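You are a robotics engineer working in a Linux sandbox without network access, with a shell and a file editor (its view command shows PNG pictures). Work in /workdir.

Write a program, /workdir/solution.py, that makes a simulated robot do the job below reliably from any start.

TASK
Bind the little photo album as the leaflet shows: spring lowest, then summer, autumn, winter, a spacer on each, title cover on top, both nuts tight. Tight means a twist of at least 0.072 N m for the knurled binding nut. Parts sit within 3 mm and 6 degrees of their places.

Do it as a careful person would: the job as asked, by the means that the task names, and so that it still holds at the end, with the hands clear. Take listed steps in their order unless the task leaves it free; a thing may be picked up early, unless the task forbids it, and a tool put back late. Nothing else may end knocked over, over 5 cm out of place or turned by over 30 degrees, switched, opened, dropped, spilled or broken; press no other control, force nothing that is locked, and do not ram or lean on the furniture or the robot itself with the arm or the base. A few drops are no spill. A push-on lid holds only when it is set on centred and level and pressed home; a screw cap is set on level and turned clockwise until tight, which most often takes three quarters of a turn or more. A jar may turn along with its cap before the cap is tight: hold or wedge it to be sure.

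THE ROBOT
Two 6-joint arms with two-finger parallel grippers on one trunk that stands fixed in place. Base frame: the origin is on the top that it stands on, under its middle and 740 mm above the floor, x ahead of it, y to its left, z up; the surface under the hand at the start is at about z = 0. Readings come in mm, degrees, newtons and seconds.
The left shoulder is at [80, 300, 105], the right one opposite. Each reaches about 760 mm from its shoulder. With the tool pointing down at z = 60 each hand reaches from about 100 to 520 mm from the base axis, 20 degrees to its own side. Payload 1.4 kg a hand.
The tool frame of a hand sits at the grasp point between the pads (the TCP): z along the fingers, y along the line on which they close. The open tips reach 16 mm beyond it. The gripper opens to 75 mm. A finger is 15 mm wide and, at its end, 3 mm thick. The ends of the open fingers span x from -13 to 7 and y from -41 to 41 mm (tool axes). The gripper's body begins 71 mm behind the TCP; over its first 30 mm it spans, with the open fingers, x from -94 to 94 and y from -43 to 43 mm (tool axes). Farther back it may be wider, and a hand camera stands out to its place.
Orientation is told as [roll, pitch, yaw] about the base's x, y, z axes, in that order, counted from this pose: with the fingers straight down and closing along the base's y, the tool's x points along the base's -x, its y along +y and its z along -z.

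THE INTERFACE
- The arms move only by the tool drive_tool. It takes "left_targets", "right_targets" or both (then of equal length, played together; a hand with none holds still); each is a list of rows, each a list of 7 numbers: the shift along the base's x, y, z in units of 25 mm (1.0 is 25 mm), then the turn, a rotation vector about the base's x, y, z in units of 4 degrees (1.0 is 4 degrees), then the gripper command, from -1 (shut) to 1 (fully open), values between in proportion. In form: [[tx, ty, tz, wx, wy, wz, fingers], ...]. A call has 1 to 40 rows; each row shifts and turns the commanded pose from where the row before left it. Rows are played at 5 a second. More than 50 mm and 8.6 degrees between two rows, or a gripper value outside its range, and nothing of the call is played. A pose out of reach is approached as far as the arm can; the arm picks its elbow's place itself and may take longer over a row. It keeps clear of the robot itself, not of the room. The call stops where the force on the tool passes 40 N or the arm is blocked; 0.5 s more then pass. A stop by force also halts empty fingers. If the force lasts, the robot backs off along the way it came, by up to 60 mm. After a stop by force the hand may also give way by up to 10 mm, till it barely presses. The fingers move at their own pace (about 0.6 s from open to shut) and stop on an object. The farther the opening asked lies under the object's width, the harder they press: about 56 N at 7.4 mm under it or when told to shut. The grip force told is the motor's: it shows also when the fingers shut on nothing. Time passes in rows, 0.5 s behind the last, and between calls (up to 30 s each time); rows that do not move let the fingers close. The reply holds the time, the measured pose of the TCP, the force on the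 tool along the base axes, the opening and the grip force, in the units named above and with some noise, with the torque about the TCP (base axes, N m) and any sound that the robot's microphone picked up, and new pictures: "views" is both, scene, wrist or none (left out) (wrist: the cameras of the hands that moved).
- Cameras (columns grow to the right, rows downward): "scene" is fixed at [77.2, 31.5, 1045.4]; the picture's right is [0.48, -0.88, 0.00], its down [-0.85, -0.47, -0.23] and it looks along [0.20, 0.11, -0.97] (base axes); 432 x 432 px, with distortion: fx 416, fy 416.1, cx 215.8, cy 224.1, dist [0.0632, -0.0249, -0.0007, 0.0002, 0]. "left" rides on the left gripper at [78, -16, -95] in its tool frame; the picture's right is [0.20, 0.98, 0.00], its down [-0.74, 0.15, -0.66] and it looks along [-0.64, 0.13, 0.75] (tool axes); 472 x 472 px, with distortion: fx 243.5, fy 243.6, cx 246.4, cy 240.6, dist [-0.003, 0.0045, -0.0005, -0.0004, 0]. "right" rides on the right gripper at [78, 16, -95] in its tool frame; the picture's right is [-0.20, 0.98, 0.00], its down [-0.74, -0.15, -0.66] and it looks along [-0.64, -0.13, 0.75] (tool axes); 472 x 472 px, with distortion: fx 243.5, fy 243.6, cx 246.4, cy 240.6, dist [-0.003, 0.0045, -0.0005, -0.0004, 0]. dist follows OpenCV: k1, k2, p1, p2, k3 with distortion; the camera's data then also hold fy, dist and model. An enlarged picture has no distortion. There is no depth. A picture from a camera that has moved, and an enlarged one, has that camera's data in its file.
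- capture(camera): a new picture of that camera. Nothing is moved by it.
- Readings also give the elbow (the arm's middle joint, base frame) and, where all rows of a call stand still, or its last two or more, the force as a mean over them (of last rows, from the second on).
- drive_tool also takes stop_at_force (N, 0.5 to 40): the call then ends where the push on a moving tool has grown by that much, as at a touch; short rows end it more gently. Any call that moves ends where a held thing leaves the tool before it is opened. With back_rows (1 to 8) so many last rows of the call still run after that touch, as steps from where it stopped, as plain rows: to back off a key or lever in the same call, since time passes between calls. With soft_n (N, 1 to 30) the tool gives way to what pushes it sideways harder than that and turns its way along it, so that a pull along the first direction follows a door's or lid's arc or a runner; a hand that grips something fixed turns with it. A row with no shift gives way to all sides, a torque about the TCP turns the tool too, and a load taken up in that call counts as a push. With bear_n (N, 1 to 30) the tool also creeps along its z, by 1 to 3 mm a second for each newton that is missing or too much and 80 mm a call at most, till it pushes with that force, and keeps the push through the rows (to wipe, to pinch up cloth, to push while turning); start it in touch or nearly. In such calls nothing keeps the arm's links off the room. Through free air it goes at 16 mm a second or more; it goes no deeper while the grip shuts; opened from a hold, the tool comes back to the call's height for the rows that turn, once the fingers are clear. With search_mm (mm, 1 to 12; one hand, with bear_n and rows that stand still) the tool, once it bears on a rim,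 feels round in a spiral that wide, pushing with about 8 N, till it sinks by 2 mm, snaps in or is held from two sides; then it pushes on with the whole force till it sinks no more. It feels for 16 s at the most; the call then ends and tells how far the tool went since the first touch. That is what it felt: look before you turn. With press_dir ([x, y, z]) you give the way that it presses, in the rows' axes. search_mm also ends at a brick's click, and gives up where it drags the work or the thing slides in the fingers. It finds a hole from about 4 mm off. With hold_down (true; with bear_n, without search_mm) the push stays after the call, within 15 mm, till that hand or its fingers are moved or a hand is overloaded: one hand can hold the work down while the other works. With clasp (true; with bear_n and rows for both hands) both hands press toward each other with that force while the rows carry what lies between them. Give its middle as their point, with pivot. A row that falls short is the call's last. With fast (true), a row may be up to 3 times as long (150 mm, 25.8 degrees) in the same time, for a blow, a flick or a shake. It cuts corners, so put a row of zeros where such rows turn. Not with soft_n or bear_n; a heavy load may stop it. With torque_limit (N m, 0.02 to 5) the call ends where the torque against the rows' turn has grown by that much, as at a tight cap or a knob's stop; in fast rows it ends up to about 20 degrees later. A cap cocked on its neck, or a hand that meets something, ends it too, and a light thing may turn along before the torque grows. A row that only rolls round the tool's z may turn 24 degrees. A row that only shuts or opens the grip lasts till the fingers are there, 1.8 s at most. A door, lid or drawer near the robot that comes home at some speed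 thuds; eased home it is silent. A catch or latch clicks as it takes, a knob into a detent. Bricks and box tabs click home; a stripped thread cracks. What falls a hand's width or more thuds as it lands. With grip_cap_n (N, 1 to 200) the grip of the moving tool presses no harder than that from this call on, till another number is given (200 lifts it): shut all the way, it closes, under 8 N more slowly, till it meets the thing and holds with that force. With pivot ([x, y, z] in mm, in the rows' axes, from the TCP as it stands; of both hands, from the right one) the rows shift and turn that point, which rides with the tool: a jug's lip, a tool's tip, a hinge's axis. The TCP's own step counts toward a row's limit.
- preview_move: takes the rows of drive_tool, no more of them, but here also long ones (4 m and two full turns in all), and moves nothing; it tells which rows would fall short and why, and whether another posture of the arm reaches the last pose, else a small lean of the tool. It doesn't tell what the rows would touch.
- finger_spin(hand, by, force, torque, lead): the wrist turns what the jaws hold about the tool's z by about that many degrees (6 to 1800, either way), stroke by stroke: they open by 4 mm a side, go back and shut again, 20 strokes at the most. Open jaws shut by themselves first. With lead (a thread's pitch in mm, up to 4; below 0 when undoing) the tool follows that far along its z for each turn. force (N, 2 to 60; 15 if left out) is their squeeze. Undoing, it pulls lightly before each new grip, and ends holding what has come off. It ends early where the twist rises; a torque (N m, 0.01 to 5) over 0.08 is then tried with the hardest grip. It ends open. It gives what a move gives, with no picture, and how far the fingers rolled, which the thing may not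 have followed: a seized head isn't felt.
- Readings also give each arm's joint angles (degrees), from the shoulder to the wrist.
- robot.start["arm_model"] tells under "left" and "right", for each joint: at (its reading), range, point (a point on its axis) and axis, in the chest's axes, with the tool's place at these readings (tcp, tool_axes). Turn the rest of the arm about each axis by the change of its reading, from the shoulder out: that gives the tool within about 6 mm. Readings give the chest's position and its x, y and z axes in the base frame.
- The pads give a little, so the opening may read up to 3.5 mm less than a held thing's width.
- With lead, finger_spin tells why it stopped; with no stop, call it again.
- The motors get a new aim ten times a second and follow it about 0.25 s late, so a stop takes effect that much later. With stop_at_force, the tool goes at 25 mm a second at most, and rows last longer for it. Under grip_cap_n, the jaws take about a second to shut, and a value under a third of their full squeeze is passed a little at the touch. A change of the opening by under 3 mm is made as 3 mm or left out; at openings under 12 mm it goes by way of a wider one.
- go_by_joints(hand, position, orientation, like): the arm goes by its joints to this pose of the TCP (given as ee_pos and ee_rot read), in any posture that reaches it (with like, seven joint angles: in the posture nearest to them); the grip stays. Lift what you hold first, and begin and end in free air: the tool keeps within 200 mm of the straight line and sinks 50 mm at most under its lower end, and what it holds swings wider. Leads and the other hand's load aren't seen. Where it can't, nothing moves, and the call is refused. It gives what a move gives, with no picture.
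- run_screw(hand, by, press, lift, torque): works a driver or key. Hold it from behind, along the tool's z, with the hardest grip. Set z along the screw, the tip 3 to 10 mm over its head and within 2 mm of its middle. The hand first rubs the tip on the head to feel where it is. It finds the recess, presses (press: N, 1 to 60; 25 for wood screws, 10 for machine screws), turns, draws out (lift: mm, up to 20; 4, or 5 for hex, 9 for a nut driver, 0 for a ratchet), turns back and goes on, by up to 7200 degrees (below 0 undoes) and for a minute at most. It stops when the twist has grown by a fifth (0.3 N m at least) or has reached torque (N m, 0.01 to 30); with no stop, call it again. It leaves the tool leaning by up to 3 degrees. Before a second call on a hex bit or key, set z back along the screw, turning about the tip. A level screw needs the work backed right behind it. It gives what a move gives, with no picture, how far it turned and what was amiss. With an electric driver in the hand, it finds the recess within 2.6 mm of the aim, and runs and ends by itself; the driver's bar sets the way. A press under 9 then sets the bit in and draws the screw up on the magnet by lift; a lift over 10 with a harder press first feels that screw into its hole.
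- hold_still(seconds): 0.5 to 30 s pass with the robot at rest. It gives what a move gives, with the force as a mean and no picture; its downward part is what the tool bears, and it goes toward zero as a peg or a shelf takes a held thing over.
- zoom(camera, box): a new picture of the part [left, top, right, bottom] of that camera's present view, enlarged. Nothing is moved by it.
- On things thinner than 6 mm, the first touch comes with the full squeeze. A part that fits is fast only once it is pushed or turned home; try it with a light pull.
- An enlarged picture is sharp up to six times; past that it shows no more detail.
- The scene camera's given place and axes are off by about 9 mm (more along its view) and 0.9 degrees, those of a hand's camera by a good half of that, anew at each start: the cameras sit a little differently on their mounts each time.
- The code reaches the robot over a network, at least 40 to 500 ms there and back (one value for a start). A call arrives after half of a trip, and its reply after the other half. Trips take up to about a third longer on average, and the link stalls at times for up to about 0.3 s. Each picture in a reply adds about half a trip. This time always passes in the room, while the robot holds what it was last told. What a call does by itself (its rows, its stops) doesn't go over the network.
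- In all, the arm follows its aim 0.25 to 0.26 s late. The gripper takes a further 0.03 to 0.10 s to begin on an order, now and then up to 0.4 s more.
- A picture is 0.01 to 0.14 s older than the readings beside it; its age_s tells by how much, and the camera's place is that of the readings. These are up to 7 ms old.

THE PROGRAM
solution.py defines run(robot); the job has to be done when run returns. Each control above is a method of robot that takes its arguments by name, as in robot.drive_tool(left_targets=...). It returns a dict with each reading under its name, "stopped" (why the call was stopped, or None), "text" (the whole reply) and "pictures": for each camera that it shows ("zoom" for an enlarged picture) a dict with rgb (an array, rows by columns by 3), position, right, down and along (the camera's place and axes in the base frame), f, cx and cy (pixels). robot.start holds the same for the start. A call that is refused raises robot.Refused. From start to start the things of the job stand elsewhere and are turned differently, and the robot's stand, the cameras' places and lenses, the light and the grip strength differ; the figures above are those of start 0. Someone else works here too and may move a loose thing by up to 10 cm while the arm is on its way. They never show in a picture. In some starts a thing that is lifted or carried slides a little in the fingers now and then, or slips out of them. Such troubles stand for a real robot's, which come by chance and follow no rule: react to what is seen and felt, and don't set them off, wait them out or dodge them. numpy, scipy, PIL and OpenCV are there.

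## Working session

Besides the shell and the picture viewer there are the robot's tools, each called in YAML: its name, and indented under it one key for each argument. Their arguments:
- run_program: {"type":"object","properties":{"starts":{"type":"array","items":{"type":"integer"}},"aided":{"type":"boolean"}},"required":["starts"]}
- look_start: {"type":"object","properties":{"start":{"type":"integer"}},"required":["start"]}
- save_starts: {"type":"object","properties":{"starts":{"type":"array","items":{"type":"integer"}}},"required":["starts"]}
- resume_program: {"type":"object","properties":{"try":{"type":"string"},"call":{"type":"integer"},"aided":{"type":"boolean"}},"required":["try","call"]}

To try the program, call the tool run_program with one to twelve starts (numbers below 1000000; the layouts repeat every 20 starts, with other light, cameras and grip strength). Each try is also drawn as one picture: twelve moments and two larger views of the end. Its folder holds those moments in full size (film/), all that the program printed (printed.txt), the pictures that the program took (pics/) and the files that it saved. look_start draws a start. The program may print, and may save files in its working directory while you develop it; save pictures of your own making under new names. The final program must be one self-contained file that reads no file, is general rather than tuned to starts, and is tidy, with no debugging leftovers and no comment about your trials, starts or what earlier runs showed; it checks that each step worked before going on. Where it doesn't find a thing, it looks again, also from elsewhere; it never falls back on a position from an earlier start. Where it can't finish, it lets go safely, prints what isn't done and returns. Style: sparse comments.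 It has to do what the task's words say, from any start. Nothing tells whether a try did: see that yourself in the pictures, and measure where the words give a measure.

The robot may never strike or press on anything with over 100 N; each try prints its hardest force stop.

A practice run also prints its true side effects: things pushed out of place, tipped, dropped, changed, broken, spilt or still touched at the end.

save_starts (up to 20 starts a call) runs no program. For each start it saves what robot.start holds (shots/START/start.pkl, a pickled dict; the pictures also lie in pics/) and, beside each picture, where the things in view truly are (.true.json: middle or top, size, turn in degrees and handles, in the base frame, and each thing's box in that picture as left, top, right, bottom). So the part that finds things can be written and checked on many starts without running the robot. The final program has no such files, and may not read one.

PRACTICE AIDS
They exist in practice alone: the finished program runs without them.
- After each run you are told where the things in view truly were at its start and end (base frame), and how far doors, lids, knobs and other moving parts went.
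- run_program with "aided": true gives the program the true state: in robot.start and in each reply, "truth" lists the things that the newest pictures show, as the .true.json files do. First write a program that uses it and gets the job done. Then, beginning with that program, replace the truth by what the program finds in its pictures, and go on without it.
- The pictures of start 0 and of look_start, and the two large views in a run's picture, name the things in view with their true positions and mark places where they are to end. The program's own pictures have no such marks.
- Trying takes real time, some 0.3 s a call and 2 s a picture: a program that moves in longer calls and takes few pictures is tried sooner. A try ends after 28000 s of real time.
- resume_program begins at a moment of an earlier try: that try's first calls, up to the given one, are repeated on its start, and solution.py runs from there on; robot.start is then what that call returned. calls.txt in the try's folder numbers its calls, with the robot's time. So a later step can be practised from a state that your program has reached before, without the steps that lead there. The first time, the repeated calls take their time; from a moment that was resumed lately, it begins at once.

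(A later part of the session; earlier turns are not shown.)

```bash
cd /workdir && cat src/i_nuts.py
```

```text
NUT_GRIP_N, NUT_OPEN, NUT_DEPTH = 15, 26, 2.5
TIGHT_GRIP_N, TIGHT_NM, STROKE = 45, 0.14, 95
RELAYS = [(-58, -168), (70, -165), (70, -65), (70, 35), (-58, 40)]
NUT_HELD = np.array([1.5, 1.5, 1.5, 3, 3, 0.1])
ON_THREAD = np.array([0.5, 0.5, 4, 1, 1, 0.1])
FINGER_ENDS = np.array([[x, y, -h] for h in (0, 3, 6, 9) for x in np.linspace(7.5, -7 - 0.4 * h, 4)
                        for y in (-17, -12, -7, 7, 12, 17)])
MAT_BORDER = 4.0
ON_TIP_Z, SEATED_Z = POST_Z + NUT_H / 2, POST_Z + NUT_H / 2 - 3


class Binder(Stacker):
    """Screws the nuts on the posts."""

    def inspect(self, rough):
        """A nut's pose from a close look, and that picture."""
        fits = []
        for skip in (0, 2, 5):
            arm = self.approach(rough[:3, 3], (190, 230, 280), skip, 30)
            view = arm and arm.look(rough[:3, 3], 2.5)
            middle = arm and spot_near(view, rough, 30)
            if middle is not None:
                fits.append((*pose_nut(view, middle), view))
                print("inspect", view.n, getattr(view, "info", None), (inv(self.jig) @ fits[-1][0])[:3, 3], round(fits[-1][1], 2), view.alt[:4])  #D
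            elif skip and not fits:
                raise Lost(rough)
            if fits and fits[-1][1] > 0.7:
                break
        nut, share, view = max(fits, key=lambda fit: fit[1])
        if share < 0.55:
            self.not_nuts.append(rough)
            raise Lost(rough)
        return nut, view

    def crowding(self, view, nut, tools):
        """For each grip, how far the open fingers come too near a board's edge, a block, a post or the other nut."""
        half, step = 45, 0.75
        points, rgb, seen = view.from_above(np.r_[nut[:2, 3], MAT_Z], half, step)
        mat = cv2.morphologyEx(np.uint8(is_blue(rgb) & seen), cv2.MORPH_OPEN, np.ones((3, 3), np.uint8))
        to_board = step * cv2.distanceTransform(1 - mat, cv2.DIST_L2, 5) - MAT_BORDER
        others = [other[:3, 3] for other in self.known["nut"]] + list(apply(self.jig, POSTS))
        costs = []
        for tool in tools:
            fingers = apply(tool, FINGER_ENDS)
            i, j = np.rint((fingers - points[0, 0])[:, :2] / step).astype(int).T
            if nut[2, 3] < 11.5:
                cost = 12 * np.max((2.5 - to_board[i, j]) * (fingers[:, 2] < MAT_Z + 2), initial=0)
            else:
                cost = 15 * ((to_board[i, j] > 2 - MAT_BORDER) & seen[i, j]).mean() * (nut[2, 3] < 25)
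            gap = min(np.linalg.norm((fingers - other)[:, :2], axis=1).min() for other in others)
            costs.append(cost + 12 * max(0, NUT_R + 2 - gap))
        return costs

    def relay_pose(self, arm, screwer, held):
        """The tool's pose that sets the held nut upright on the mat, or else flat, and the nut's tilt then."""
        options = []
        for (x, y), swing, lean in itertools.product(RELAYS, range(-120, 121, 30), (0, 15, -15, 30, -30, 35, -35)):
            spot = apply(self.jig, (x, y, MAT_Z))
            R = hand(arm.azimuth(spot) + swing, lean)
            tilt = np.arccos(min(1, abs((R @ held[:3, 2])[2])))
            height = NUT_H / 2 * np.cos(tilt) + NUT_R * np.sin(tilt)
            tool = frame(spot + [0, 0, height] - R @ held[:3, 3], R)
            cost = (np.degrees(tilt) if tilt < 0.66 else 150 - np.degrees(tilt)) + 0.1 * abs(lean) + 0.05 * abs(swing) + 0.01 * apart(tool, arm.tool())
            cost += 0.2 * max(0, 260 - np.linalg.norm(spot - screwer.base))
            options.append((cost, len(options), tool, np.degrees(tilt), spot))
        for _, _, tool, tilt, spot in sorted(options):
            upright = frame(spot + [0, 0, 3], hand(screwer.azimuth(spot) + 60))
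            if all(np.linalg.norm(other[:3, 3] - spot) > 45 for other in self.known["nut"]) \
                    and self.ease(arm, [tool]) > 5 and self.ease(screwer, [upright]) > 8:
                return tool, tilt
        return None, 90.0

    def plan_nut(self, view, nut, screwer, failed):
        """The arm and grip for a nut, and whether it can go straight to the post."""
        grips, axis = [], np.degrees(np.arctan2(nut[1, 2], nut[0, 2]))
        for arm in self.arms:
            azimuth = arm.azimuth(nut[:3, 3])
            yaws = azimuth + np.arange(-105, 106, 15) if stands(nut) else axis + np.arange(0, 360, 90)
            for yaw, lean, aside in itertools.product(yaws, (0, 15, -15, 30, -30), (0,) if stands(nut) else (0, 3, -3)):
                tool = frame(nut[:3, 3] + aside * nut[:3, 2], hand(yaw, lean)) @ frame((0, 0, NUT_DEPTH))
                direct = stands(nut) and lean == 0 and arm is screwer
                rights = stands(nut) or abs(lean) == 30 and abs(tool[:3, 1] @ nut[:3, 2]) < 0.5
                cost = (0 if direct else 30 if rights else 60) + 0.2 * abs(lean) + 2 * abs(aside)
                cost += 0.04 * abs(wrap(yaw - azimuth)) + 8 * (lean < 0) * stands(nut)
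                cost += sum(25 * (apart(tool, f) < 8 and np.linalg.norm(turn_of(tool @ inv(f))) < 20) for f in failed)
                cost += self.bias(nut, tool)  #D
                grips.append((cost, arm, tool, direct, rights))
        costs = np.array([grip[0] for grip in grips]) + self.crowding(view, nut, [grip[2] for grip in grips])
        for k in np.argsort(costs):
            _, arm, tool, direct, rights = grips[k]
            if self.ease(arm, [tool, tool @ frame((0, 0, -30))]) > 3:
                relay, tilt = (tool, 0) if direct else self.relay_pose(arm, screwer, inv(tool) @ nut)
                if relay is not None and (tilt < 38 or not rights):
                    print("plan nut", arm.side, round(grips[k][0]), round(costs[k]), round(yaw_of(tool)), round(180 - tilt_of(tool)), (inv(tool) @ nut)[:3, 2:].T.ravel(), direct, rights, round(tilt))  #D
                    return arm, tool, direct
        raise Failed("a nut is out of reach")

    def bias(self, nut, tool): return 0  #D

    def refit_nut(self, arm, nut, slack, error_mm):
        view = arm.look(nut[:3, 3], 3)
        pose, share = fit_nut(view, nut, slack, error_mm)
        print("   nut", view.n, getattr(view, "info", None), (pose - nut)[:3, 3], round(tilt_of(pose), 1), round(share, 2))  #D
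        return pose, share

    def pick_nut(self, arm, nut, tool):
        """Takes the nut; gives its pose in the tool's frame."""
        slack, offset = STANDING if stands(nut) else LYING, (tool - nut)[:3, 3]
        arm.grip = 0.5
        self.travel(arm, tool @ frame((0, 0, -30)))
        view = arm.look(nut[:3, 3], 2.5)
        places, middle = [nut[:3, 3]], spot_near(view, nut, 25)
        if middle is not None:
            places.append(view.pose[:3, 3] + unit(middle - view.pose[:3, 3]) * apart(view.pose, nut))
        fits = [fit_nut(view, frame(place, nut[:3, :3]), slack, 4) for place in places]
        seen, share = max(fits, key=lambda fit: fit[1])
        print("   nut", view.n, getattr(view, "info", None), (seen - nut)[:3, 3], round(share, 2))  #D
        if share < 0.55:
            raise Lost(nut)
        if not stands(nut):
            tool = level((0, 0, 0), wrap(2 * (yaw_of(seen) - yaw_of(nut))) / 2) @ tool
        nut, tool = seen, frame(seen[:3, 3] + offset, tool[:3, :3])
        arm.grip = 2 * NUT_OPEN / OPEN - 1
        arm.settle(tool @ frame((0, 0, -14)), 1.5)
        if apart(arm.tool(), tool) > 20 or np.linalg.norm(turn_of(tool @ inv(arm.tool()))) > 5:
            raise Lost(nut)
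        for k in range(5):
            seen, share = self.refit_nut(arm, nut, slack / 2, 2.5)
            if share < 0.4:
                raise Lost(nut)
            nut, tool = seen, frame(seen[:3, 3] + offset, tool[:3, :3])
            error = (inv(tool) @ arm.tool())[:3, 3]
            print("   grip error", error, turn_of(inv(tool) @ arm.tool()))  #D
            if (np.abs(error) < np.array([0.9, 1.5, 1.0]) + 0.2 * k).all():
                break
            if np.linalg.norm(error[:2]) > 3.5:
                arm.settle(tool @ frame((0, 0, -14)), 1.5)
            arm.settle(tool, 0.8)
        else:
            raise Lost(nut)
        if not arm.grasp(2 * NUT_R - 0.5, NUT_GRIP_N):
            raise Lost(nut)
        arm.source = arm.tool()
        held = inv(arm.source) @ nut
        arm.move(up(arm.source, 25), 6)
        return self.nut_in_hand(arm, held)

    def nut_in_hand(self, arm, held):
        view = arm.look((arm.tool() @ held)[:3, 3], 4)
        for error_mm in (1.5, 4):
            pose, share = fit_nut(view, view.tool @ held, NUT_HELD * error_mm / 1.5, error_mm)
            print("   in hand", view.n, getattr(view, "info", None), (inv(view.tool) @ pose)[:3, 2:].T.ravel(), round(share, 2))  #D
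            if share > 0.45:
                return inv(view.tool) @ pose
        raise Lost(view.tool)

    def relay(self, arm, screwer, held):
        """Sets the nut down on the jig's mat; gives its place."""
        tool, _ = self.relay_pose(arm, screwer, held)
        if tool is None:
            raise Lost(arm.tool())
        self.travel(arm, up(tool, 12))
        held = self.nut_in_hand(arm, held)
        axis = abs((tool @ held)[2, 2])
        tool = up(tool, MAT_Z + NUT_H / 2 * axis + NUT_R * np.sqrt(1 - min(axis, 1) ** 2) - (tool @ held)[2, 3])
        arm.settle(up(tool, -0.3), 1.2, 4)
        arm.fingers(NUT_OPEN + 4)
        arm.move(arm.tool() @ frame((0, 0, -30)), 6)
        arm.grip = 1.0
        return frame((tool @ held)[:3, 3] * [1, 1, 0] + [0, 0, MAT_Z + NUT_H / 2])

    def fetch(self, screwer, near):
        """Gets a nut upright into that hand; gives its pose in the tool's frame."""
        rough, failed = None, []
        for _ in range(16):
            rough = self.locate("nut", ["nut"], near) if rough is None else rough
            self.forget("nut", rough)
            tool = None
            try:
                nut, view = self.inspect(rough)
                self.forget("nut", nut)
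                arm, tool, direct = self.plan_nut(view, nut, screwer, failed)
                held = self.pick_nut(arm, nut, tool)
                if direct and abs(held[2, 2]) > 0.99:
                    return held
                rough = self.relay(arm, screwer, held)
            except Lost as lost:
                print("LOST nut", lost.near)  #D
                failed += [] if tool is None else [tool]
                near, rough = self.let_go(self.busy or screwer, lost.near), None
        raise Failed("no nut could be taken")

    def at_post(self, arm, post, z, yaw=STROKE):
        place = apply(self.jig, post + [0, 0, z])
        return frame(place, hand(arm.azimuth(place) + yaw))

    def screwer(self, post):
        """The arm that has most room to turn at the post."""
        def room(arm):
            tools = [self.at_post(arm, post, POST_Z, yaw) for yaw in (-STROKE, 0, STROKE)]
            return min(self.ease(arm, tools), 10) - 0.01 * np.linalg.norm(tools[0][:3, 3] - arm.base)
        return max(self.arms, key=room)

    def aim(self, arm, held, jig, post):
        """The held nut's middle from the post's foot, and the line of sight, along which that is less sure."""
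        held, view = self.nut_in_hand(arm, held), arm.look()
        if abs(held[2, 2]) < 0.985:
            raise Lost(view.tool)
        jig = self.track_jig(view, jig)
        middle, eye = (inv(jig) @ view.tool @ held)[:3, 3], (inv(jig) @ view.pose)[:3, 3]
        print("   aim", middle - post, arm.read("force"), round(180 - tilt_of(inv(jig) @ view.tool), 1))  #D
        return held, jig, middle - post, (eye - middle) / (eye - middle)[2]

    def set_on(self, arm, held, post):
        """Presses the bore onto the post's tip and gives the nut its first half turn."""
        jig, source, higher = self.jig, arm.source, 0.0
        upright = self.at_post(arm, post, ON_TIP_Z + 10)
        self.travel(arm, upright @ frame(-held[:3, 3]))
        for _ in range(4):
            for k in range(8):
                held, jig, middle, ray = self.aim(arm, held, jig, post)
                miss = middle + higher * ray - [0, 0, ON_TIP_Z + 1.5]
                if np.linalg.norm(miss[:2]) < 0.4 + 0.07 * k and abs(miss[2]) < 1.2:
                    break
                arm.settle(frame(arm.tool()[:3, 3] - jig[:3, :3] @ miss, upright[:3, :3]), 0.45, 6)
            lag = arm.bear(5)
            arm.source = arm.tool()
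            for limit in (1.2, 2.0):
                held, jig, middle, ray = self.aim(arm, held, jig, post)
                print("   seat", middle + (SEATED_Z - middle[2]) * ray, lag)  #D
                if np.linalg.norm((middle + (SEATED_Z - middle[2]) * ray)[:2]) > limit:
                    break
                if limit == 2.0:
                    arm.drive([[0, 0, max(lag - 2, 0), 0, 0, 0], np.zeros(6)])
                    return arm.fingers(NUT_OPEN)
                arm.twist(arm.tool()[:3, 3], -STROKE, 0.5, torque_limit=TIGHT_NM)
            higher = np.clip(ON_TIP_Z - middle[2], -4, 4)
            arm.twist(arm.tool()[:3, 3], STROKE)
            arm.move(up(arm.tool(), 10 + lag), 6)
            arm.source = source
        raise Lost(arm.tool())

    def on_thread(self, arm, post, z):
        """Turns the open hand back; gives the nut's pose and its height if it sits on the post, else None."""
        tool = self.at_post(arm, post, z - NUT_DEPTH)
        if apart(arm.tool(), tool) > 10:
            arm.grip = 2 * NUT_OPEN / OPEN - 1
            self.travel(arm, up(tool, 22))
        else:
            place = arm.tool()[:3, 3]
            arm.twist(np.r_[place[:2], max(place[2], tool[2, 3])], STROKE)
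        jig = self.track_jig(arm.look(), self.jig)
        for guess in (z, z - 2.5, z + 2.5):
            nut, share = self.refit_nut(arm, jig @ frame(post + [0, 0, guess]), ON_THREAD, 3)
            offset = (inv(jig) @ nut)[:3, 3] - post
            print("   thread", offset, (arm.tool() - nut)[:3, 3], six_of(inv(self.jig) @ jig))  #D
            if share > 0.55 and np.linalg.norm(offset[:2]) < 2 and offset[2] < SEATED_Z + 2:
                return nut, offset[2]
        return None

    def screw(self, arm, post):
        """Turns the nut down stroke by stroke till, on the cover, its twist has stopped the hand twice."""
        home, z, stops = self.seat(len(ORDER) - 1)[2, 3] + NUT_H / 2, SEATED_Z, 0
        for stroke in range(24):
            seen = self.on_thread(arm, post, z)
            if seen is None:
                raise Lost(arm.tool())
            nut, z = seen
            if stops >= 2 and z < home + 2.5:
                return
            if stops >= 3 or stroke >= 8 and z > SEATED_Z - 1:
                raise Failed("a nut does not run down its thread")
            tool = frame(nut[:3, 3] - [0, 0, NUT_DEPTH], hand(arm.azimuth(nut[:3, 3]) + STROKE))
            if arm.tool()[2, 3] > POST_Z + 8:
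                arm.settle(up(tool, 11), 1.5)
            arm.settle(tool, 1.1, 4)
            arm.source = arm.tool()
            if not arm.grasp(2 * NUT_R - 0.5, TIGHT_GRIP_N if z < SEATED_Z - 1.5 else NUT_GRIP_N):
                raise Lost(nut)
            arm.twist(tool[:3, 3], -STROKE, 0.7, torque_limit=TIGHT_NM)
            stops = stops + 1 if "torque" in arm.stop else 0
            print("TURN", stroke, stops, round(wrap(yaw_of(arm.tool()) - yaw_of(tool))), arm.read("force"), arm.read("torque"))  #D
            arm.fingers(NUT_OPEN)
        raise Failed("a nut does not come tight")

    def fasten(self, post):
        arm, near = self.screwer(post), None
        for _ in range(5):
            try:
                if near is None or self.on_thread(arm, post, SEATED_Z - 2) is None:
                    self.set_on(arm, self.fetch(arm, near), post)
                self.screw(arm, post)
                self.nutted += 1
                return self.let_go(arm, None)
            except Lost as lost:
                print("LOST at post", lost.near)  #D
                near = self.let_go(arm, lost.near)
        raise Failed("a nut could not be put on")
```

```bash
cd /workdir && cat src/a_head.py src/f_arm.py; cat src/x_nut2.py src/t_dev.py src/t_run.py; wc -l src/*.py
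```

```text
"""Binds the photo album: pages, spacers and cover onto the posts, then both nuts.

The hand cameras measure everything. The jig's board gives their true poses, which calibrate
the arms; parts are found by colour and fitted by their edges, before and after each step.
Lengths are in mm and angles in degrees.
"""
import itertools
import pickle  #D

import cv2
import numpy as np
from scipy.optimize import least_squares
from scipy.spatial.transform import Rotation

np.set_printoptions(precision=2, suppress=True, linewidth=200)  #D
LOG = []  #D
TRACE = open("trace.txt", "w", buffering=1) if __name__ != "lib" else None  #D
say = print  #D
def print(*a): say(*a, file=TRACE)  #D

# A part's frame lies between its holes on its top face, with y toward the bound end.
# The jig's frame lies between the posts at table height, with the same axes.
HALF_WIDTH, MARGIN = 28.0, 12.0
THICK = {"spring": 1.7, "summer": 1.7, "autumn": 1.7, "winter": 1.7, "spacer": 3.0, "title": 3.0}
PAGE_LENGTH, HOLE_X, HOLE_R = 150.0, 19.0, 3.0
MAT_Z, COVER_Z, REST_Z, POST_Z = 9.0, 12.0, 17.0, 42.0
NUT_R, NUT_H, FACE_R, BORE_R = 7.0, 12.0, 6.67, 2.85
ORDER = ["spring", "spacer", "summer", "spacer", "autumn", "spacer", "winter", "spacer", "title"]
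POSTS = [np.array([x, 0.0, 0.0]) for x in (HOLE_X, -HOLE_X)]
OPEN = 75.0


class Failed(Exception):
    """The job cannot go on."""


class Lost(Exception):
    """A step went wrong and has to be begun anew; near is where to look for the thing."""

    def __init__(self, near):
        self.near = near[:3, 3]


def turn(vector):
    return cv2.Rodrigues(np.radians(np.asarray(vector, float)))[0]


def turn_of(R):
    w = np.array([R[2, 1] - R[1, 2], R[0, 2] - R[2, 0], R[1, 0] - R[0, 1]]) / 2
    sin, cos = np.linalg.norm(w), (R[0, 0] + R[1, 1] + R[2, 2] - 1) / 2
    if cos < -0.9:
        return Rotation.from_matrix(R[:3, :3]).as_rotvec(degrees=True)
    return w * np.degrees(np.arctan2(sin, cos)) / max(sin, 1e-12)


def frame(place=(0, 0, 0), R=np.eye(3)):
    T = np.eye(4)
    T[:3, :3], T[:3, 3] = R, place
    return T


def shift(six):
    return frame(six[:3], turn(six[3:6]))


def six_of(T):
    return np.r_[T[:3, 3], turn_of(T)]


def inv(T):
    return frame(-T[:3, :3].T @ T[:3, 3], T[:3, :3].T)


def apply(T, points):
    return np.asarray(points, float) @ T[:3, :3].T + T[:3, 3]


def up(T, dz):
    return frame((0, 0, dz)) @ T


def level(place, yaw):
    return frame(place, turn((0, 0, yaw)))


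def yaw_of(T):
    return np.degrees(np.arctan2(-T[0, 1], T[1, 1]))


def tilt_of(T):
    return np.degrees(np.arccos(np.clip(T[2, 2], -1, 1)))


def wrap(angle):
    return (angle + 180) % 360 - 180


def unit(v):
    return np.asarray(v, float) / (np.linalg.norm(v, axis=-1, keepdims=True) + 1e-12)


def apart(A, B):
    return np.linalg.norm(A[:3, 3] - B[:3, 3])


def hand(yaw, lean=0.0):
    """Tool axes with the fingers down; a positive lean lowers the camera's side."""
    return turn((0, 0, yaw)) @ turn((0, -lean, 0)) @ np.diag([-1.0, 1.0, -1.0])


# The tool frame here lies between the very ends of the fingers.
TIP = np.array([0.0, 0.0, 16.0])
TIP_CORNER = np.array([5.5, 1.8, -1.0])
FINGER = np.array([[7.5, -1, 1.5], [-7, -1, 1.5], [7.5, 4, 1.5], [-7, 4, 1.5], [9, -1, -70], [-45, -1, -70],
                   [9, 36, -70], [-45, 36, -70]], float)
CALIBRATION_SLACK = np.array([7, 7, 7, 0.7, 0.7, 0.7, 1, 1, 1, 3, 3, 3, 10, 10, 6, 0.7, 0.7, 3])


class Arm:
    """An arm's joints, calibration and moves. Poses are true ones, in the table's frame."""

    def __init__(self, robot, side):
        self.robot, self.side, self.reading = robot, side, robot.start
        model = robot.start["arm_model"][side]
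        used = np.linalg.norm(model["axis"], axis=1) > 0.5
        chest = frame(robot.start["chest position"], np.array(robot.start["chest axes"], float).T)
        self.q0, self.limits = np.array(model["at"])[used], np.array(model["range"])[used]
        self.pivots = apply(chest, np.array(model["point"])[used])
        self.axes = unit(np.array(model["axis"])[used] @ chest[:3, :3].T)
        self.tcp0 = chest @ frame(model["tcp"], Rotation.from_matrix(np.array(model["tool_axes"]).T).as_matrix())
        self.used, self.base = used, self.pivots[0] * [1, 1, 0]
        first = View(robot.start["pictures"][side])
        self.lens, self.size = np.r_[first.f, first.c], first.rgb.shape[0]
        self.mount = inv(self.tcp()) @ first.pose
        self.tips = inv(self.mount) @ frame(TIP)
        self.errors, self.sightings = np.zeros(18), []
        self.grip, self.load, self.source, self.stop = 1.0, None, None, ""
        self.take(robot.start)

    def read(self, name):
        return np.array(self.reading[f"{self.side}_{name}"], float)

    def tcp(self):
        R = Rotation.from_euler("xyz", self.read("ee_rot"), degrees=True).as_matrix()
        return frame(self.read("ee_pos"), R @ hand(0))

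    def chain(self, q):
        R, t, pivots, axes = np.eye(3), np.zeros(3), [], []
        for pivot, axis, angle in zip(self.pivots, self.axes, q - self.q0):
            pivots.append(R @ pivot + t)
            axes.append(R @ axis)
            Q = turn(axis * angle)
            R, t = R @ Q, t + R @ (pivot - Q @ pivot)
        return frame(t, R) @ self.tcp0, np.array(pivots), np.array(axes)

    def joints_for(self, tcp, q):
        for _ in range(25):
            at, pivots, axes = self.chain(q)
            error = np.r_[tcp[:3, 3] - at[:3, 3], 200 * np.radians(turn_of(tcp @ inv(at)))]
            if np.linalg.norm(error) < 0.02:
                return q
            J = np.r_[np.cross(axes, at[:3, 3] - pivots).T, 200 * axes.T]
            step = np.degrees(np.linalg.solve(J.T @ J + 25 * np.eye(6), J.T @ error))
            q = q + step * min(1, 25 / np.abs(step).max())
        return None

    def joints(self, tcp):
        rough = self.read("joint angles")[self.used]
        q = self.joints_for(tcp, rough)
        return rough if q is None else q

    def take(self, reading):
        self.reading = reading
        self.q = self.joints(self.tcp())

    def footing(self, errors):
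        return frame(self.base) @ shift(errors[12:]) @ frame(-self.base)

    def camera_at(self, q, errors):
        return self.footing(errors) @ self.chain(q + errors[6:12])[0] @ shift(errors[:6]) @ self.mount

    def tool(self, q=None):
        return self.camera_at(self.q if q is None else q, self.errors) @ self.tips

    def azimuth(self, point):
        return np.degrees(np.arctan2(point[1] - self.base[1], point[0] - self.base[0]))

    def solve(self, tool, near=None):
        """Joint readings that put the tool there and their margin to the limits."""
        e = self.errors
        tcp = inv(self.footing(e)) @ tool @ inv(shift(e[:6]) @ self.mount @ self.tips)
        if near is None:
            sign, azimuth = np.sign(self.axes[0, 2]), self.azimuth(tool[:3, 3])
            near = np.array([sign * azimuth, 25, 85, 60, 90, -sign * wrap(yaw_of(tool) - azimuth)])
        q = self.joints_for(tcp, near + e[6:12])
        if q is None:
            return None, -99.0
        q = q - e[6:12]
        return q, min((q - self.limits[:, 0]).min(), (self.limits[:, 1] - q).min())

    def bulk(self, q):
        """Spheres (x, y, z, radius) round the camera, the gripper's body and the wrist."""
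        tool = self.tool(q)
        body = apply(tool, [[-72, 0, -107], [-20, 62, -95], [-20, -62, -95], inv(self.tips)[:3, 3]])
        wrist = apply(self.footing(self.errors), self.chain(q + self.errors[6:12])[1][3:5])
        return np.c_[np.r_[body, wrist], [25, 22, 22, 24, 42, 42]]

    def calibrate(self):
        """Fits mount, joint and base errors to all true camera poses that were measured."""
        def misfit(errors):
            gaps = [six_of(inv(self.camera_at(q, errors)) @ true) for q, true in self.sightings]
            return np.r_[(np.array(gaps) / [0.8, 0.8, 0.8, 0.15, 0.15, 0.15]).ravel(), errors / CALIBRATION_SLACK]
        self.errors = least_squares(misfit, self.errors, loss="soft_l1", f_scale=2, x_scale=CALIBRATION_SLACK,
                                    max_nfev=15).x

    def look(self, point=None, zoom=2.0, between=False):
        """A picture of the hand's camera, enlarged round a point. The fingers hide nothing between them."""
        if point is None:
            view = View(self.robot.capture(camera=self.side)["pictures"][self.side])
        else:
            local = apply(inv(self.tool() @ inv(self.tips)), point)
            half = int(self.size / zoom / 2)
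            u, v = np.clip(local[:2] / max(local[2], 1) * self.lens[:2] + self.lens[2:], half, self.size - half)
            box = [int(u) - half, int(v) - half, int(u) + half, int(v) + half]
            view = View(self.robot.zoom(camera=self.side, box=box)["pictures"]["zoom"])
            view.zoom = view.f[0] / self.lens[0]
        view.q = self.q = self.joints(view.pose @ inv(self.mount))
        view.pose = self.camera_at(view.q, self.errors)
        view.tool = view.pose @ self.tips
        half_gap = self.read("grip_width") / 2
        for side in () if between else (1, -1):
            view.hide(apply(view.tool, (FINGER + [0, half_gap, 0]) * [1, side, 1]))
        view.hide(apply(view.tool, list(itertools.product((34, -90), (-80, 80), (-86, -95)))))
        view.side, view.n, view.width = self.side, len(LOG), 2 * half_gap  #D
        LOG.append(view)  #D
        return view

    def measure_tips(self, views):
        """Places the fingertips in the camera's frame from pictures with the fingers open."""
        view = views[-1]
        light = cv2.GaussianBlur(np.max([v.rgb.mean(2) for v in views], 0), (0, 0), 0.7)
        half_gap = self.read("grip_width") / 2
        corners = np.array([TIP_CORNER + [0, half_gap, 0]] * 2) * [[1, -1, 1], [1, 1, 1]]
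        expected, marks = view.pixels(apply(view.pose @ self.tips, corners)), []
        for u, v in expected.astype(int):
            reach = int(40 * view.zoom)
            top, left = max(v - reach, 0), max(u - reach, 0)
            patch = cv2.resize(light[top:v + reach, left:u + reach], None, fx=4, fy=4, interpolation=cv2.INTER_CUBIC)
            dark, bright = np.percentile(patch[-8:], 8), np.percentile(patch, 60)
            count, labels, stats, _ = cv2.connectedComponentsWithStats(np.uint8(patch < dark + 0.3 * (bright - dark)))
            fingers = [k for k in range(1, count) if stats[k, 1] + stats[k, 3] == len(patch) and stats[k, 1] > 0]
            if not fingers or bright < 1.5 * dark:
                return False
            rows, columns = np.nonzero(labels == max(fingers, key=lambda k: stats[k, 3]))
            end = rows <= rows.min() + 3 * view.zoom
            marks.append([left + (columns[end].mean() + 0.5) / 4 - 0.5, top + rows.min() / 4 - 0.5])
        fit = least_squares(lambda d: (view.pixels(apply(view.pose @ self.tips, corners + d)) - marks).ravel(),
                            np.zeros(3))
        print("tips", self.side, fit.x, fit.fun, np.array(marks).ravel())  #D
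        if np.abs(fit.fun).max() > 1.8 * view.zoom or np.linalg.norm(fit.x) > 25:
            return False
        self.tips = self.tips @ frame(fit.x)
        return True

    def drive(self, steps, **options):
        rows = [[*(np.asarray(s[:3]) / 25).tolist(), *(np.asarray(s[3:]) / 4).tolist(), self.grip] for s in steps]
        for k in range(0, len(rows), 40):
            self.take(self.robot.drive_tool(**{f"{self.side}_targets": rows[k:k + 40]}, **options))
            self.stop = self.reading["stopped"] or ""
            if self.stop:
                print("stopped", self.stop, self.read("grip_width"))  #D
                self.take(self.robot.hold_still(seconds=1))
            if self.load and self.read("grip_width") < 0.6 * self.load:
                self.load = None
                raise Lost(self.tool())
            if self.stop:
                return False
        return True

    def fingers(self, width):
        self.grip, self.load = float(np.clip(2 * width / OPEN - 1, -1, 1)), None
        self.drive([np.zeros(6)] * 3)

    def grasp(self, width, force):
        """Shuts the fingers and tells whether they hold something of that width."""
        self.grip = -1.0
        self.drive([np.zeros(6)] * 3, grip_cap_n=force)
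        print("   width", self.read("grip_width"), self.read("grip_force"))  #D
        if -4 < self.read("grip_width") - width < 2:
            self.load = width
        return self.load is not None

    def route(self, goal):
        """Joint readings along a straight way, or along a swing of the joints where there is none."""
        q, start = self.q, self.tool()
        span, twist = goal[:3, 3] - start[:3, 3], turn_of(goal @ inv(start))
        short = np.linalg.norm(span) < 60 and np.linalg.norm(twist) < 20
        end, margin = self.solve(goal, q if short else None)
        if margin < 0:
            raise Failed(f"the {self.side} arm cannot reach {np.round(goal[:3, 3])}")
        n = 2 + int(np.linalg.norm(span) / 25 + np.linalg.norm(twist) / 8)
        way = [q]
        for s in np.arange(1, n + 1) / n:
            step, margin = self.solve(frame(start[:3, 3] + s * span, turn(s * twist) @ start[:3, :3]), way[-1])
            if margin < 0:
                break
            way.append(step)
        return np.array(way if np.abs(way[-1] - end).max() < 1 and len(way) > n else [q, end])

    def move(self, goal, pace=28.0, **options):
        """One eased move of at most pace mm a row; it ends a few millimetres off, as the joints stick."""
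        way = self.route(goal)
        knots = np.linspace(0, 1, len(way))
        for n in itertools.count(1):
            ease = (1 - np.cos(np.linspace(0, np.pi, n + 1))) / 2
            tcps = [self.chain(q)[0] for q in np.array([np.interp(ease, knots, j) for j in way.T]).T]
            steps = np.array([np.r_[b[:3, 3] - a[:3, 3], turn_of(b @ inv(a))] for a, b in zip(tcps, tcps[1:])])
            if (np.linalg.norm(steps.reshape(n, 2, 3), axis=2) <= [pace, min(8, 0.3 * pace + 2)]).all():
                return self.drive(np.r_[steps, np.zeros((2, 6))], **options)

    def twist(self, place, yaw, sink=0.0, **options):
        """Turns the upright tool about a place until it has that yaw from the arm's own direction."""
        start = wrap(yaw_of(self.tool()) - self.azimuth(place))
        first, q, tcps = self.tool(), self.q, [self.chain(self.q)[0]]
        n = 2 + int(abs(yaw - start) / 6.5)
        lean = turn_of(first[:3, :3] @ hand(self.azimuth(place) + start).T)
        for s in np.arange(1, n + 1) / n:
            rest = max(0.0, 1 - 4 * s)
            R = turn(rest * lean) @ hand(self.azimuth(place) + start + s * (yaw - start))
            q, margin = self.solve(frame(place + rest * (first[:3, 3] - place) - [0, 0, s * sink], R), q)
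            if margin < 0:
                break
            tcps.append(self.chain(q)[0])
        steps = [np.r_[b[:3, 3] - a[:3, 3], turn_of(b @ inv(a))] for a, b in zip(tcps, tcps[1:])]
        return self.drive(steps + [np.zeros(6)] * 2, **options)

    def bear(self, force):
        """Goes straight down till the hand pushes with about that force; gives how far the tool then lags."""
        top, idle = self.tool()[2, 3], self.read("force")[2]
        for depth in np.arange(1, 9) * 2.5:
            self.drive([[0, 0, -2.5, 0, 0, 0], np.zeros(6), np.zeros(6)])
            lag = depth - (top - self.tool()[2, 3])
            print("      bear", round(lag, 1), self.tool()[:3, 3], self.read("force"))  #D
            if lag > 11 or lag > 4 and self.read("force")[2] - idle > force - 1:
                break
        return lag

    def nudge(self, goal, gain=0.8, **options):
        """Part of the way to a pose close by; turns too small to matter are left out."""
        at = self.tool()
        twist = turn_of(goal @ inv(at))
        twist *= np.clip(np.linalg.norm(twist) / 0.6, 0.3, 1)
        return self.move(frame(at[:3, 3] + gain * (goal - at)[:3, 3], turn(gain * twist) @ at[:3, :3]), 4, **options)

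    def settle(self, goal, tolerance=1.0, tries=5):
        for _ in range(tries):
            at = self.tool()
            print("      settle", six_of(inv(level(goal[:3, 3], 0)) @ at)[:3], turn_of(at @ inv(goal)))  #D
            if apart(at, goal) < tolerance and np.linalg.norm(turn_of(goal @ inv(at))) < tolerance:
                return True
            if self.read("force") @ unit((at - goal)[:3, 3]) > 8:
                print("      blocked", self.read("force"))  #D
                break
            self.nudge(goal)
        return False
def tr(robot):
    t = robot.capture(camera="scene").get("truth")
    t = t["things"] if isinstance(t, dict) else t
    return [{k: v for k, v in x.items() if k not in ("name", "size", "box")} for x in t or [] if "nut" in x["name"]]

def run(robot):
    robot = Spy(robot)
    b = restore(robot, "/workdir/runs/016_start5/state_426.pkl", 5)
    try:
        post = POSTS[0]; arm = b.screwer(post)
        held = b.fetch(arm, None)
        print("TRUE", tr(robot)); b.held = held; save(b, robot)
        arm.look((arm.tool() @ held)[:3, 3], 6, True)
        jig = b.jig
        upright = b.at_post(arm, post, ON_TIP_Z + 10)
        b.travel(arm, upright @ frame(-held[:3, 3]))
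        for k in range(8):
            held, jig, middle, ray = b.aim(arm, held, jig, post)
            miss = middle - [0, 0, ON_TIP_Z + 2.5]
            if np.linalg.norm(miss[:2]) < 0.5 + 0.07 * k and abs(miss[2]) < 1.2: break
            arm.settle(frame(arm.tool()[:3, 3] - jig[:3, :3] @ miss, upright[:3, :3]), 0.45, 4)
        for k in range(14):
            arm.drive([[0, 0, -0.3, 0, 0, 0]] * 4 + [np.zeros(6)])
            print("down", arm.tool()[:3, 3], arm.read("force"))
            if k % 4 == 3: print("TRUE", tr(robot))
            if arm.read("force")[2] > 4.5: break
        b.aim(arm, held, jig, post); print("TRUE", tr(robot))
        for k in range(3):
            arm.twist(arm.tool()[:3, 3], -STROKE, 0.5, torque_limit=0.08)
            if k == 0: arm.drive([[0, 0, 5, 0, 0, 0], np.zeros(6)])
            arm.fingers(NUT_OPEN)
            nut, z = b.on_thread(arm, post, 42)
            arm.look(nut[:3, 3], 6, True)
            print("TRUE", tr(robot))
            arm.settle(frame(nut[:3, 3] - [0, 0, 2], hand(arm.azimuth(nut[:3, 3]) + STROKE)), 1.1, 4)
            arm.grasp(13.5, 15)
    finally:
        dump(jig=b.jig)
def dump(**more):
    for v in LOG:
        v.rgb = v.rgb.astype(np.uint8); v.clear = v.clear.astype(np.uint8)
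    pickle.dump(dict(views=[v.__dict__ for v in LOG], **more), open("log.pkl", "wb"))

class Spy:
    def __init__(self, robot):
        self.robot, self.start, self.n, self.Refused = robot, robot.start, 0, robot.Refused
    def __getattr__(self, name):
        def call(**k):
            self.n += 1
            return getattr(self.robot, name)(**k)
        return call

def save(b, robot):
    d = dict(b.__dict__); d["busy"] = None if b.busy is None else b.arms.index(b.busy)
    d["arms"] = [{k: v for k, v in a.__dict__.items() if k not in ("robot", "reading")} for a in b.arms]
    pickle.dump(d, open(f"state_{robot.n}.pkl", "wb")); print("STATE", robot.n)


def restore(robot, path, start):
    class R: pass
    R.start = pickle.load(open(f"/workdir/shots/{start % 20}/start.pkl", "rb"))
    b = Binder(R); d = pickle.load(open(path, "rb"))
    for a, k in zip(b.arms, d.pop("arms")):
        a.__dict__.update(k); a.robot = robot; a.take(robot.start)
    d["busy"] = None if d["busy"] is None else b.arms[d["busy"]]
    if isinstance(d["nutted"], list): d["nutted"] = len(d["nutted"])
    b.__dict__.update(d); robot.n = int(path.split("_")[-1][:-4])
    return b
def dump(**more):
    for v in LOG:
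        v.rgb = v.rgb.astype(np.uint8); v.clear = v.clear.astype(np.uint8)
    pickle.dump(dict(views=[v.__dict__ for v in LOG], **more), open("log.pkl", "wb"))

class Spy:
    def __init__(self, robot):
        self.robot, self.start, self.n, self.Refused = robot, robot.start, 0, robot.Refused
    def __getattr__(self, name):
        def call(**k):
            self.n += 1
            return getattr(self.robot, name)(**k)
        return call

def save(b, robot):
    d = dict(b.__dict__); d["busy"] = None if b.busy is None else b.arms.index(b.busy)
    d["arms"] = [{k: v for k, v in a.__dict__.items() if k not in ("robot", "reading")} for a in b.arms]
    pickle.dump(d, open(f"state_{robot.n}.pkl", "wb")); print("STATE", robot.n)

def run(robot):
    robot = Spy(robot)
    b = Stacker(robot)
    try:
        b.park(b.arms[1])
        for arm in b.arms:
            b.calibrate(arm)
        for layer in range(9):
            save(b, robot)
            b.stack(layer)
        save(b, robot)
    finally:
        dump(jig=b.jig)
  110 src/a_head.py
  167 src/b_view.py
   68 src/c_jig.py
  114 src/d_parts.py
  131 src/e_nuts.py
  255 src/f_arm.py
  221 src/g_cell.py
  189 src/h_stack.py
  298 src/i_nuts.py
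   75 src/t_base.py
   30 src/t_dev.py
   46 src/t_exp2.py
   15 src/t_exp3.py
   44 src/t_nutdata.py
   32 src/t_run.py
   90 src/t_stage1.py
   15 src/x_nut.py
   38 src/x_nut2.py
   18 src/x_prev.py
 1956 total
```

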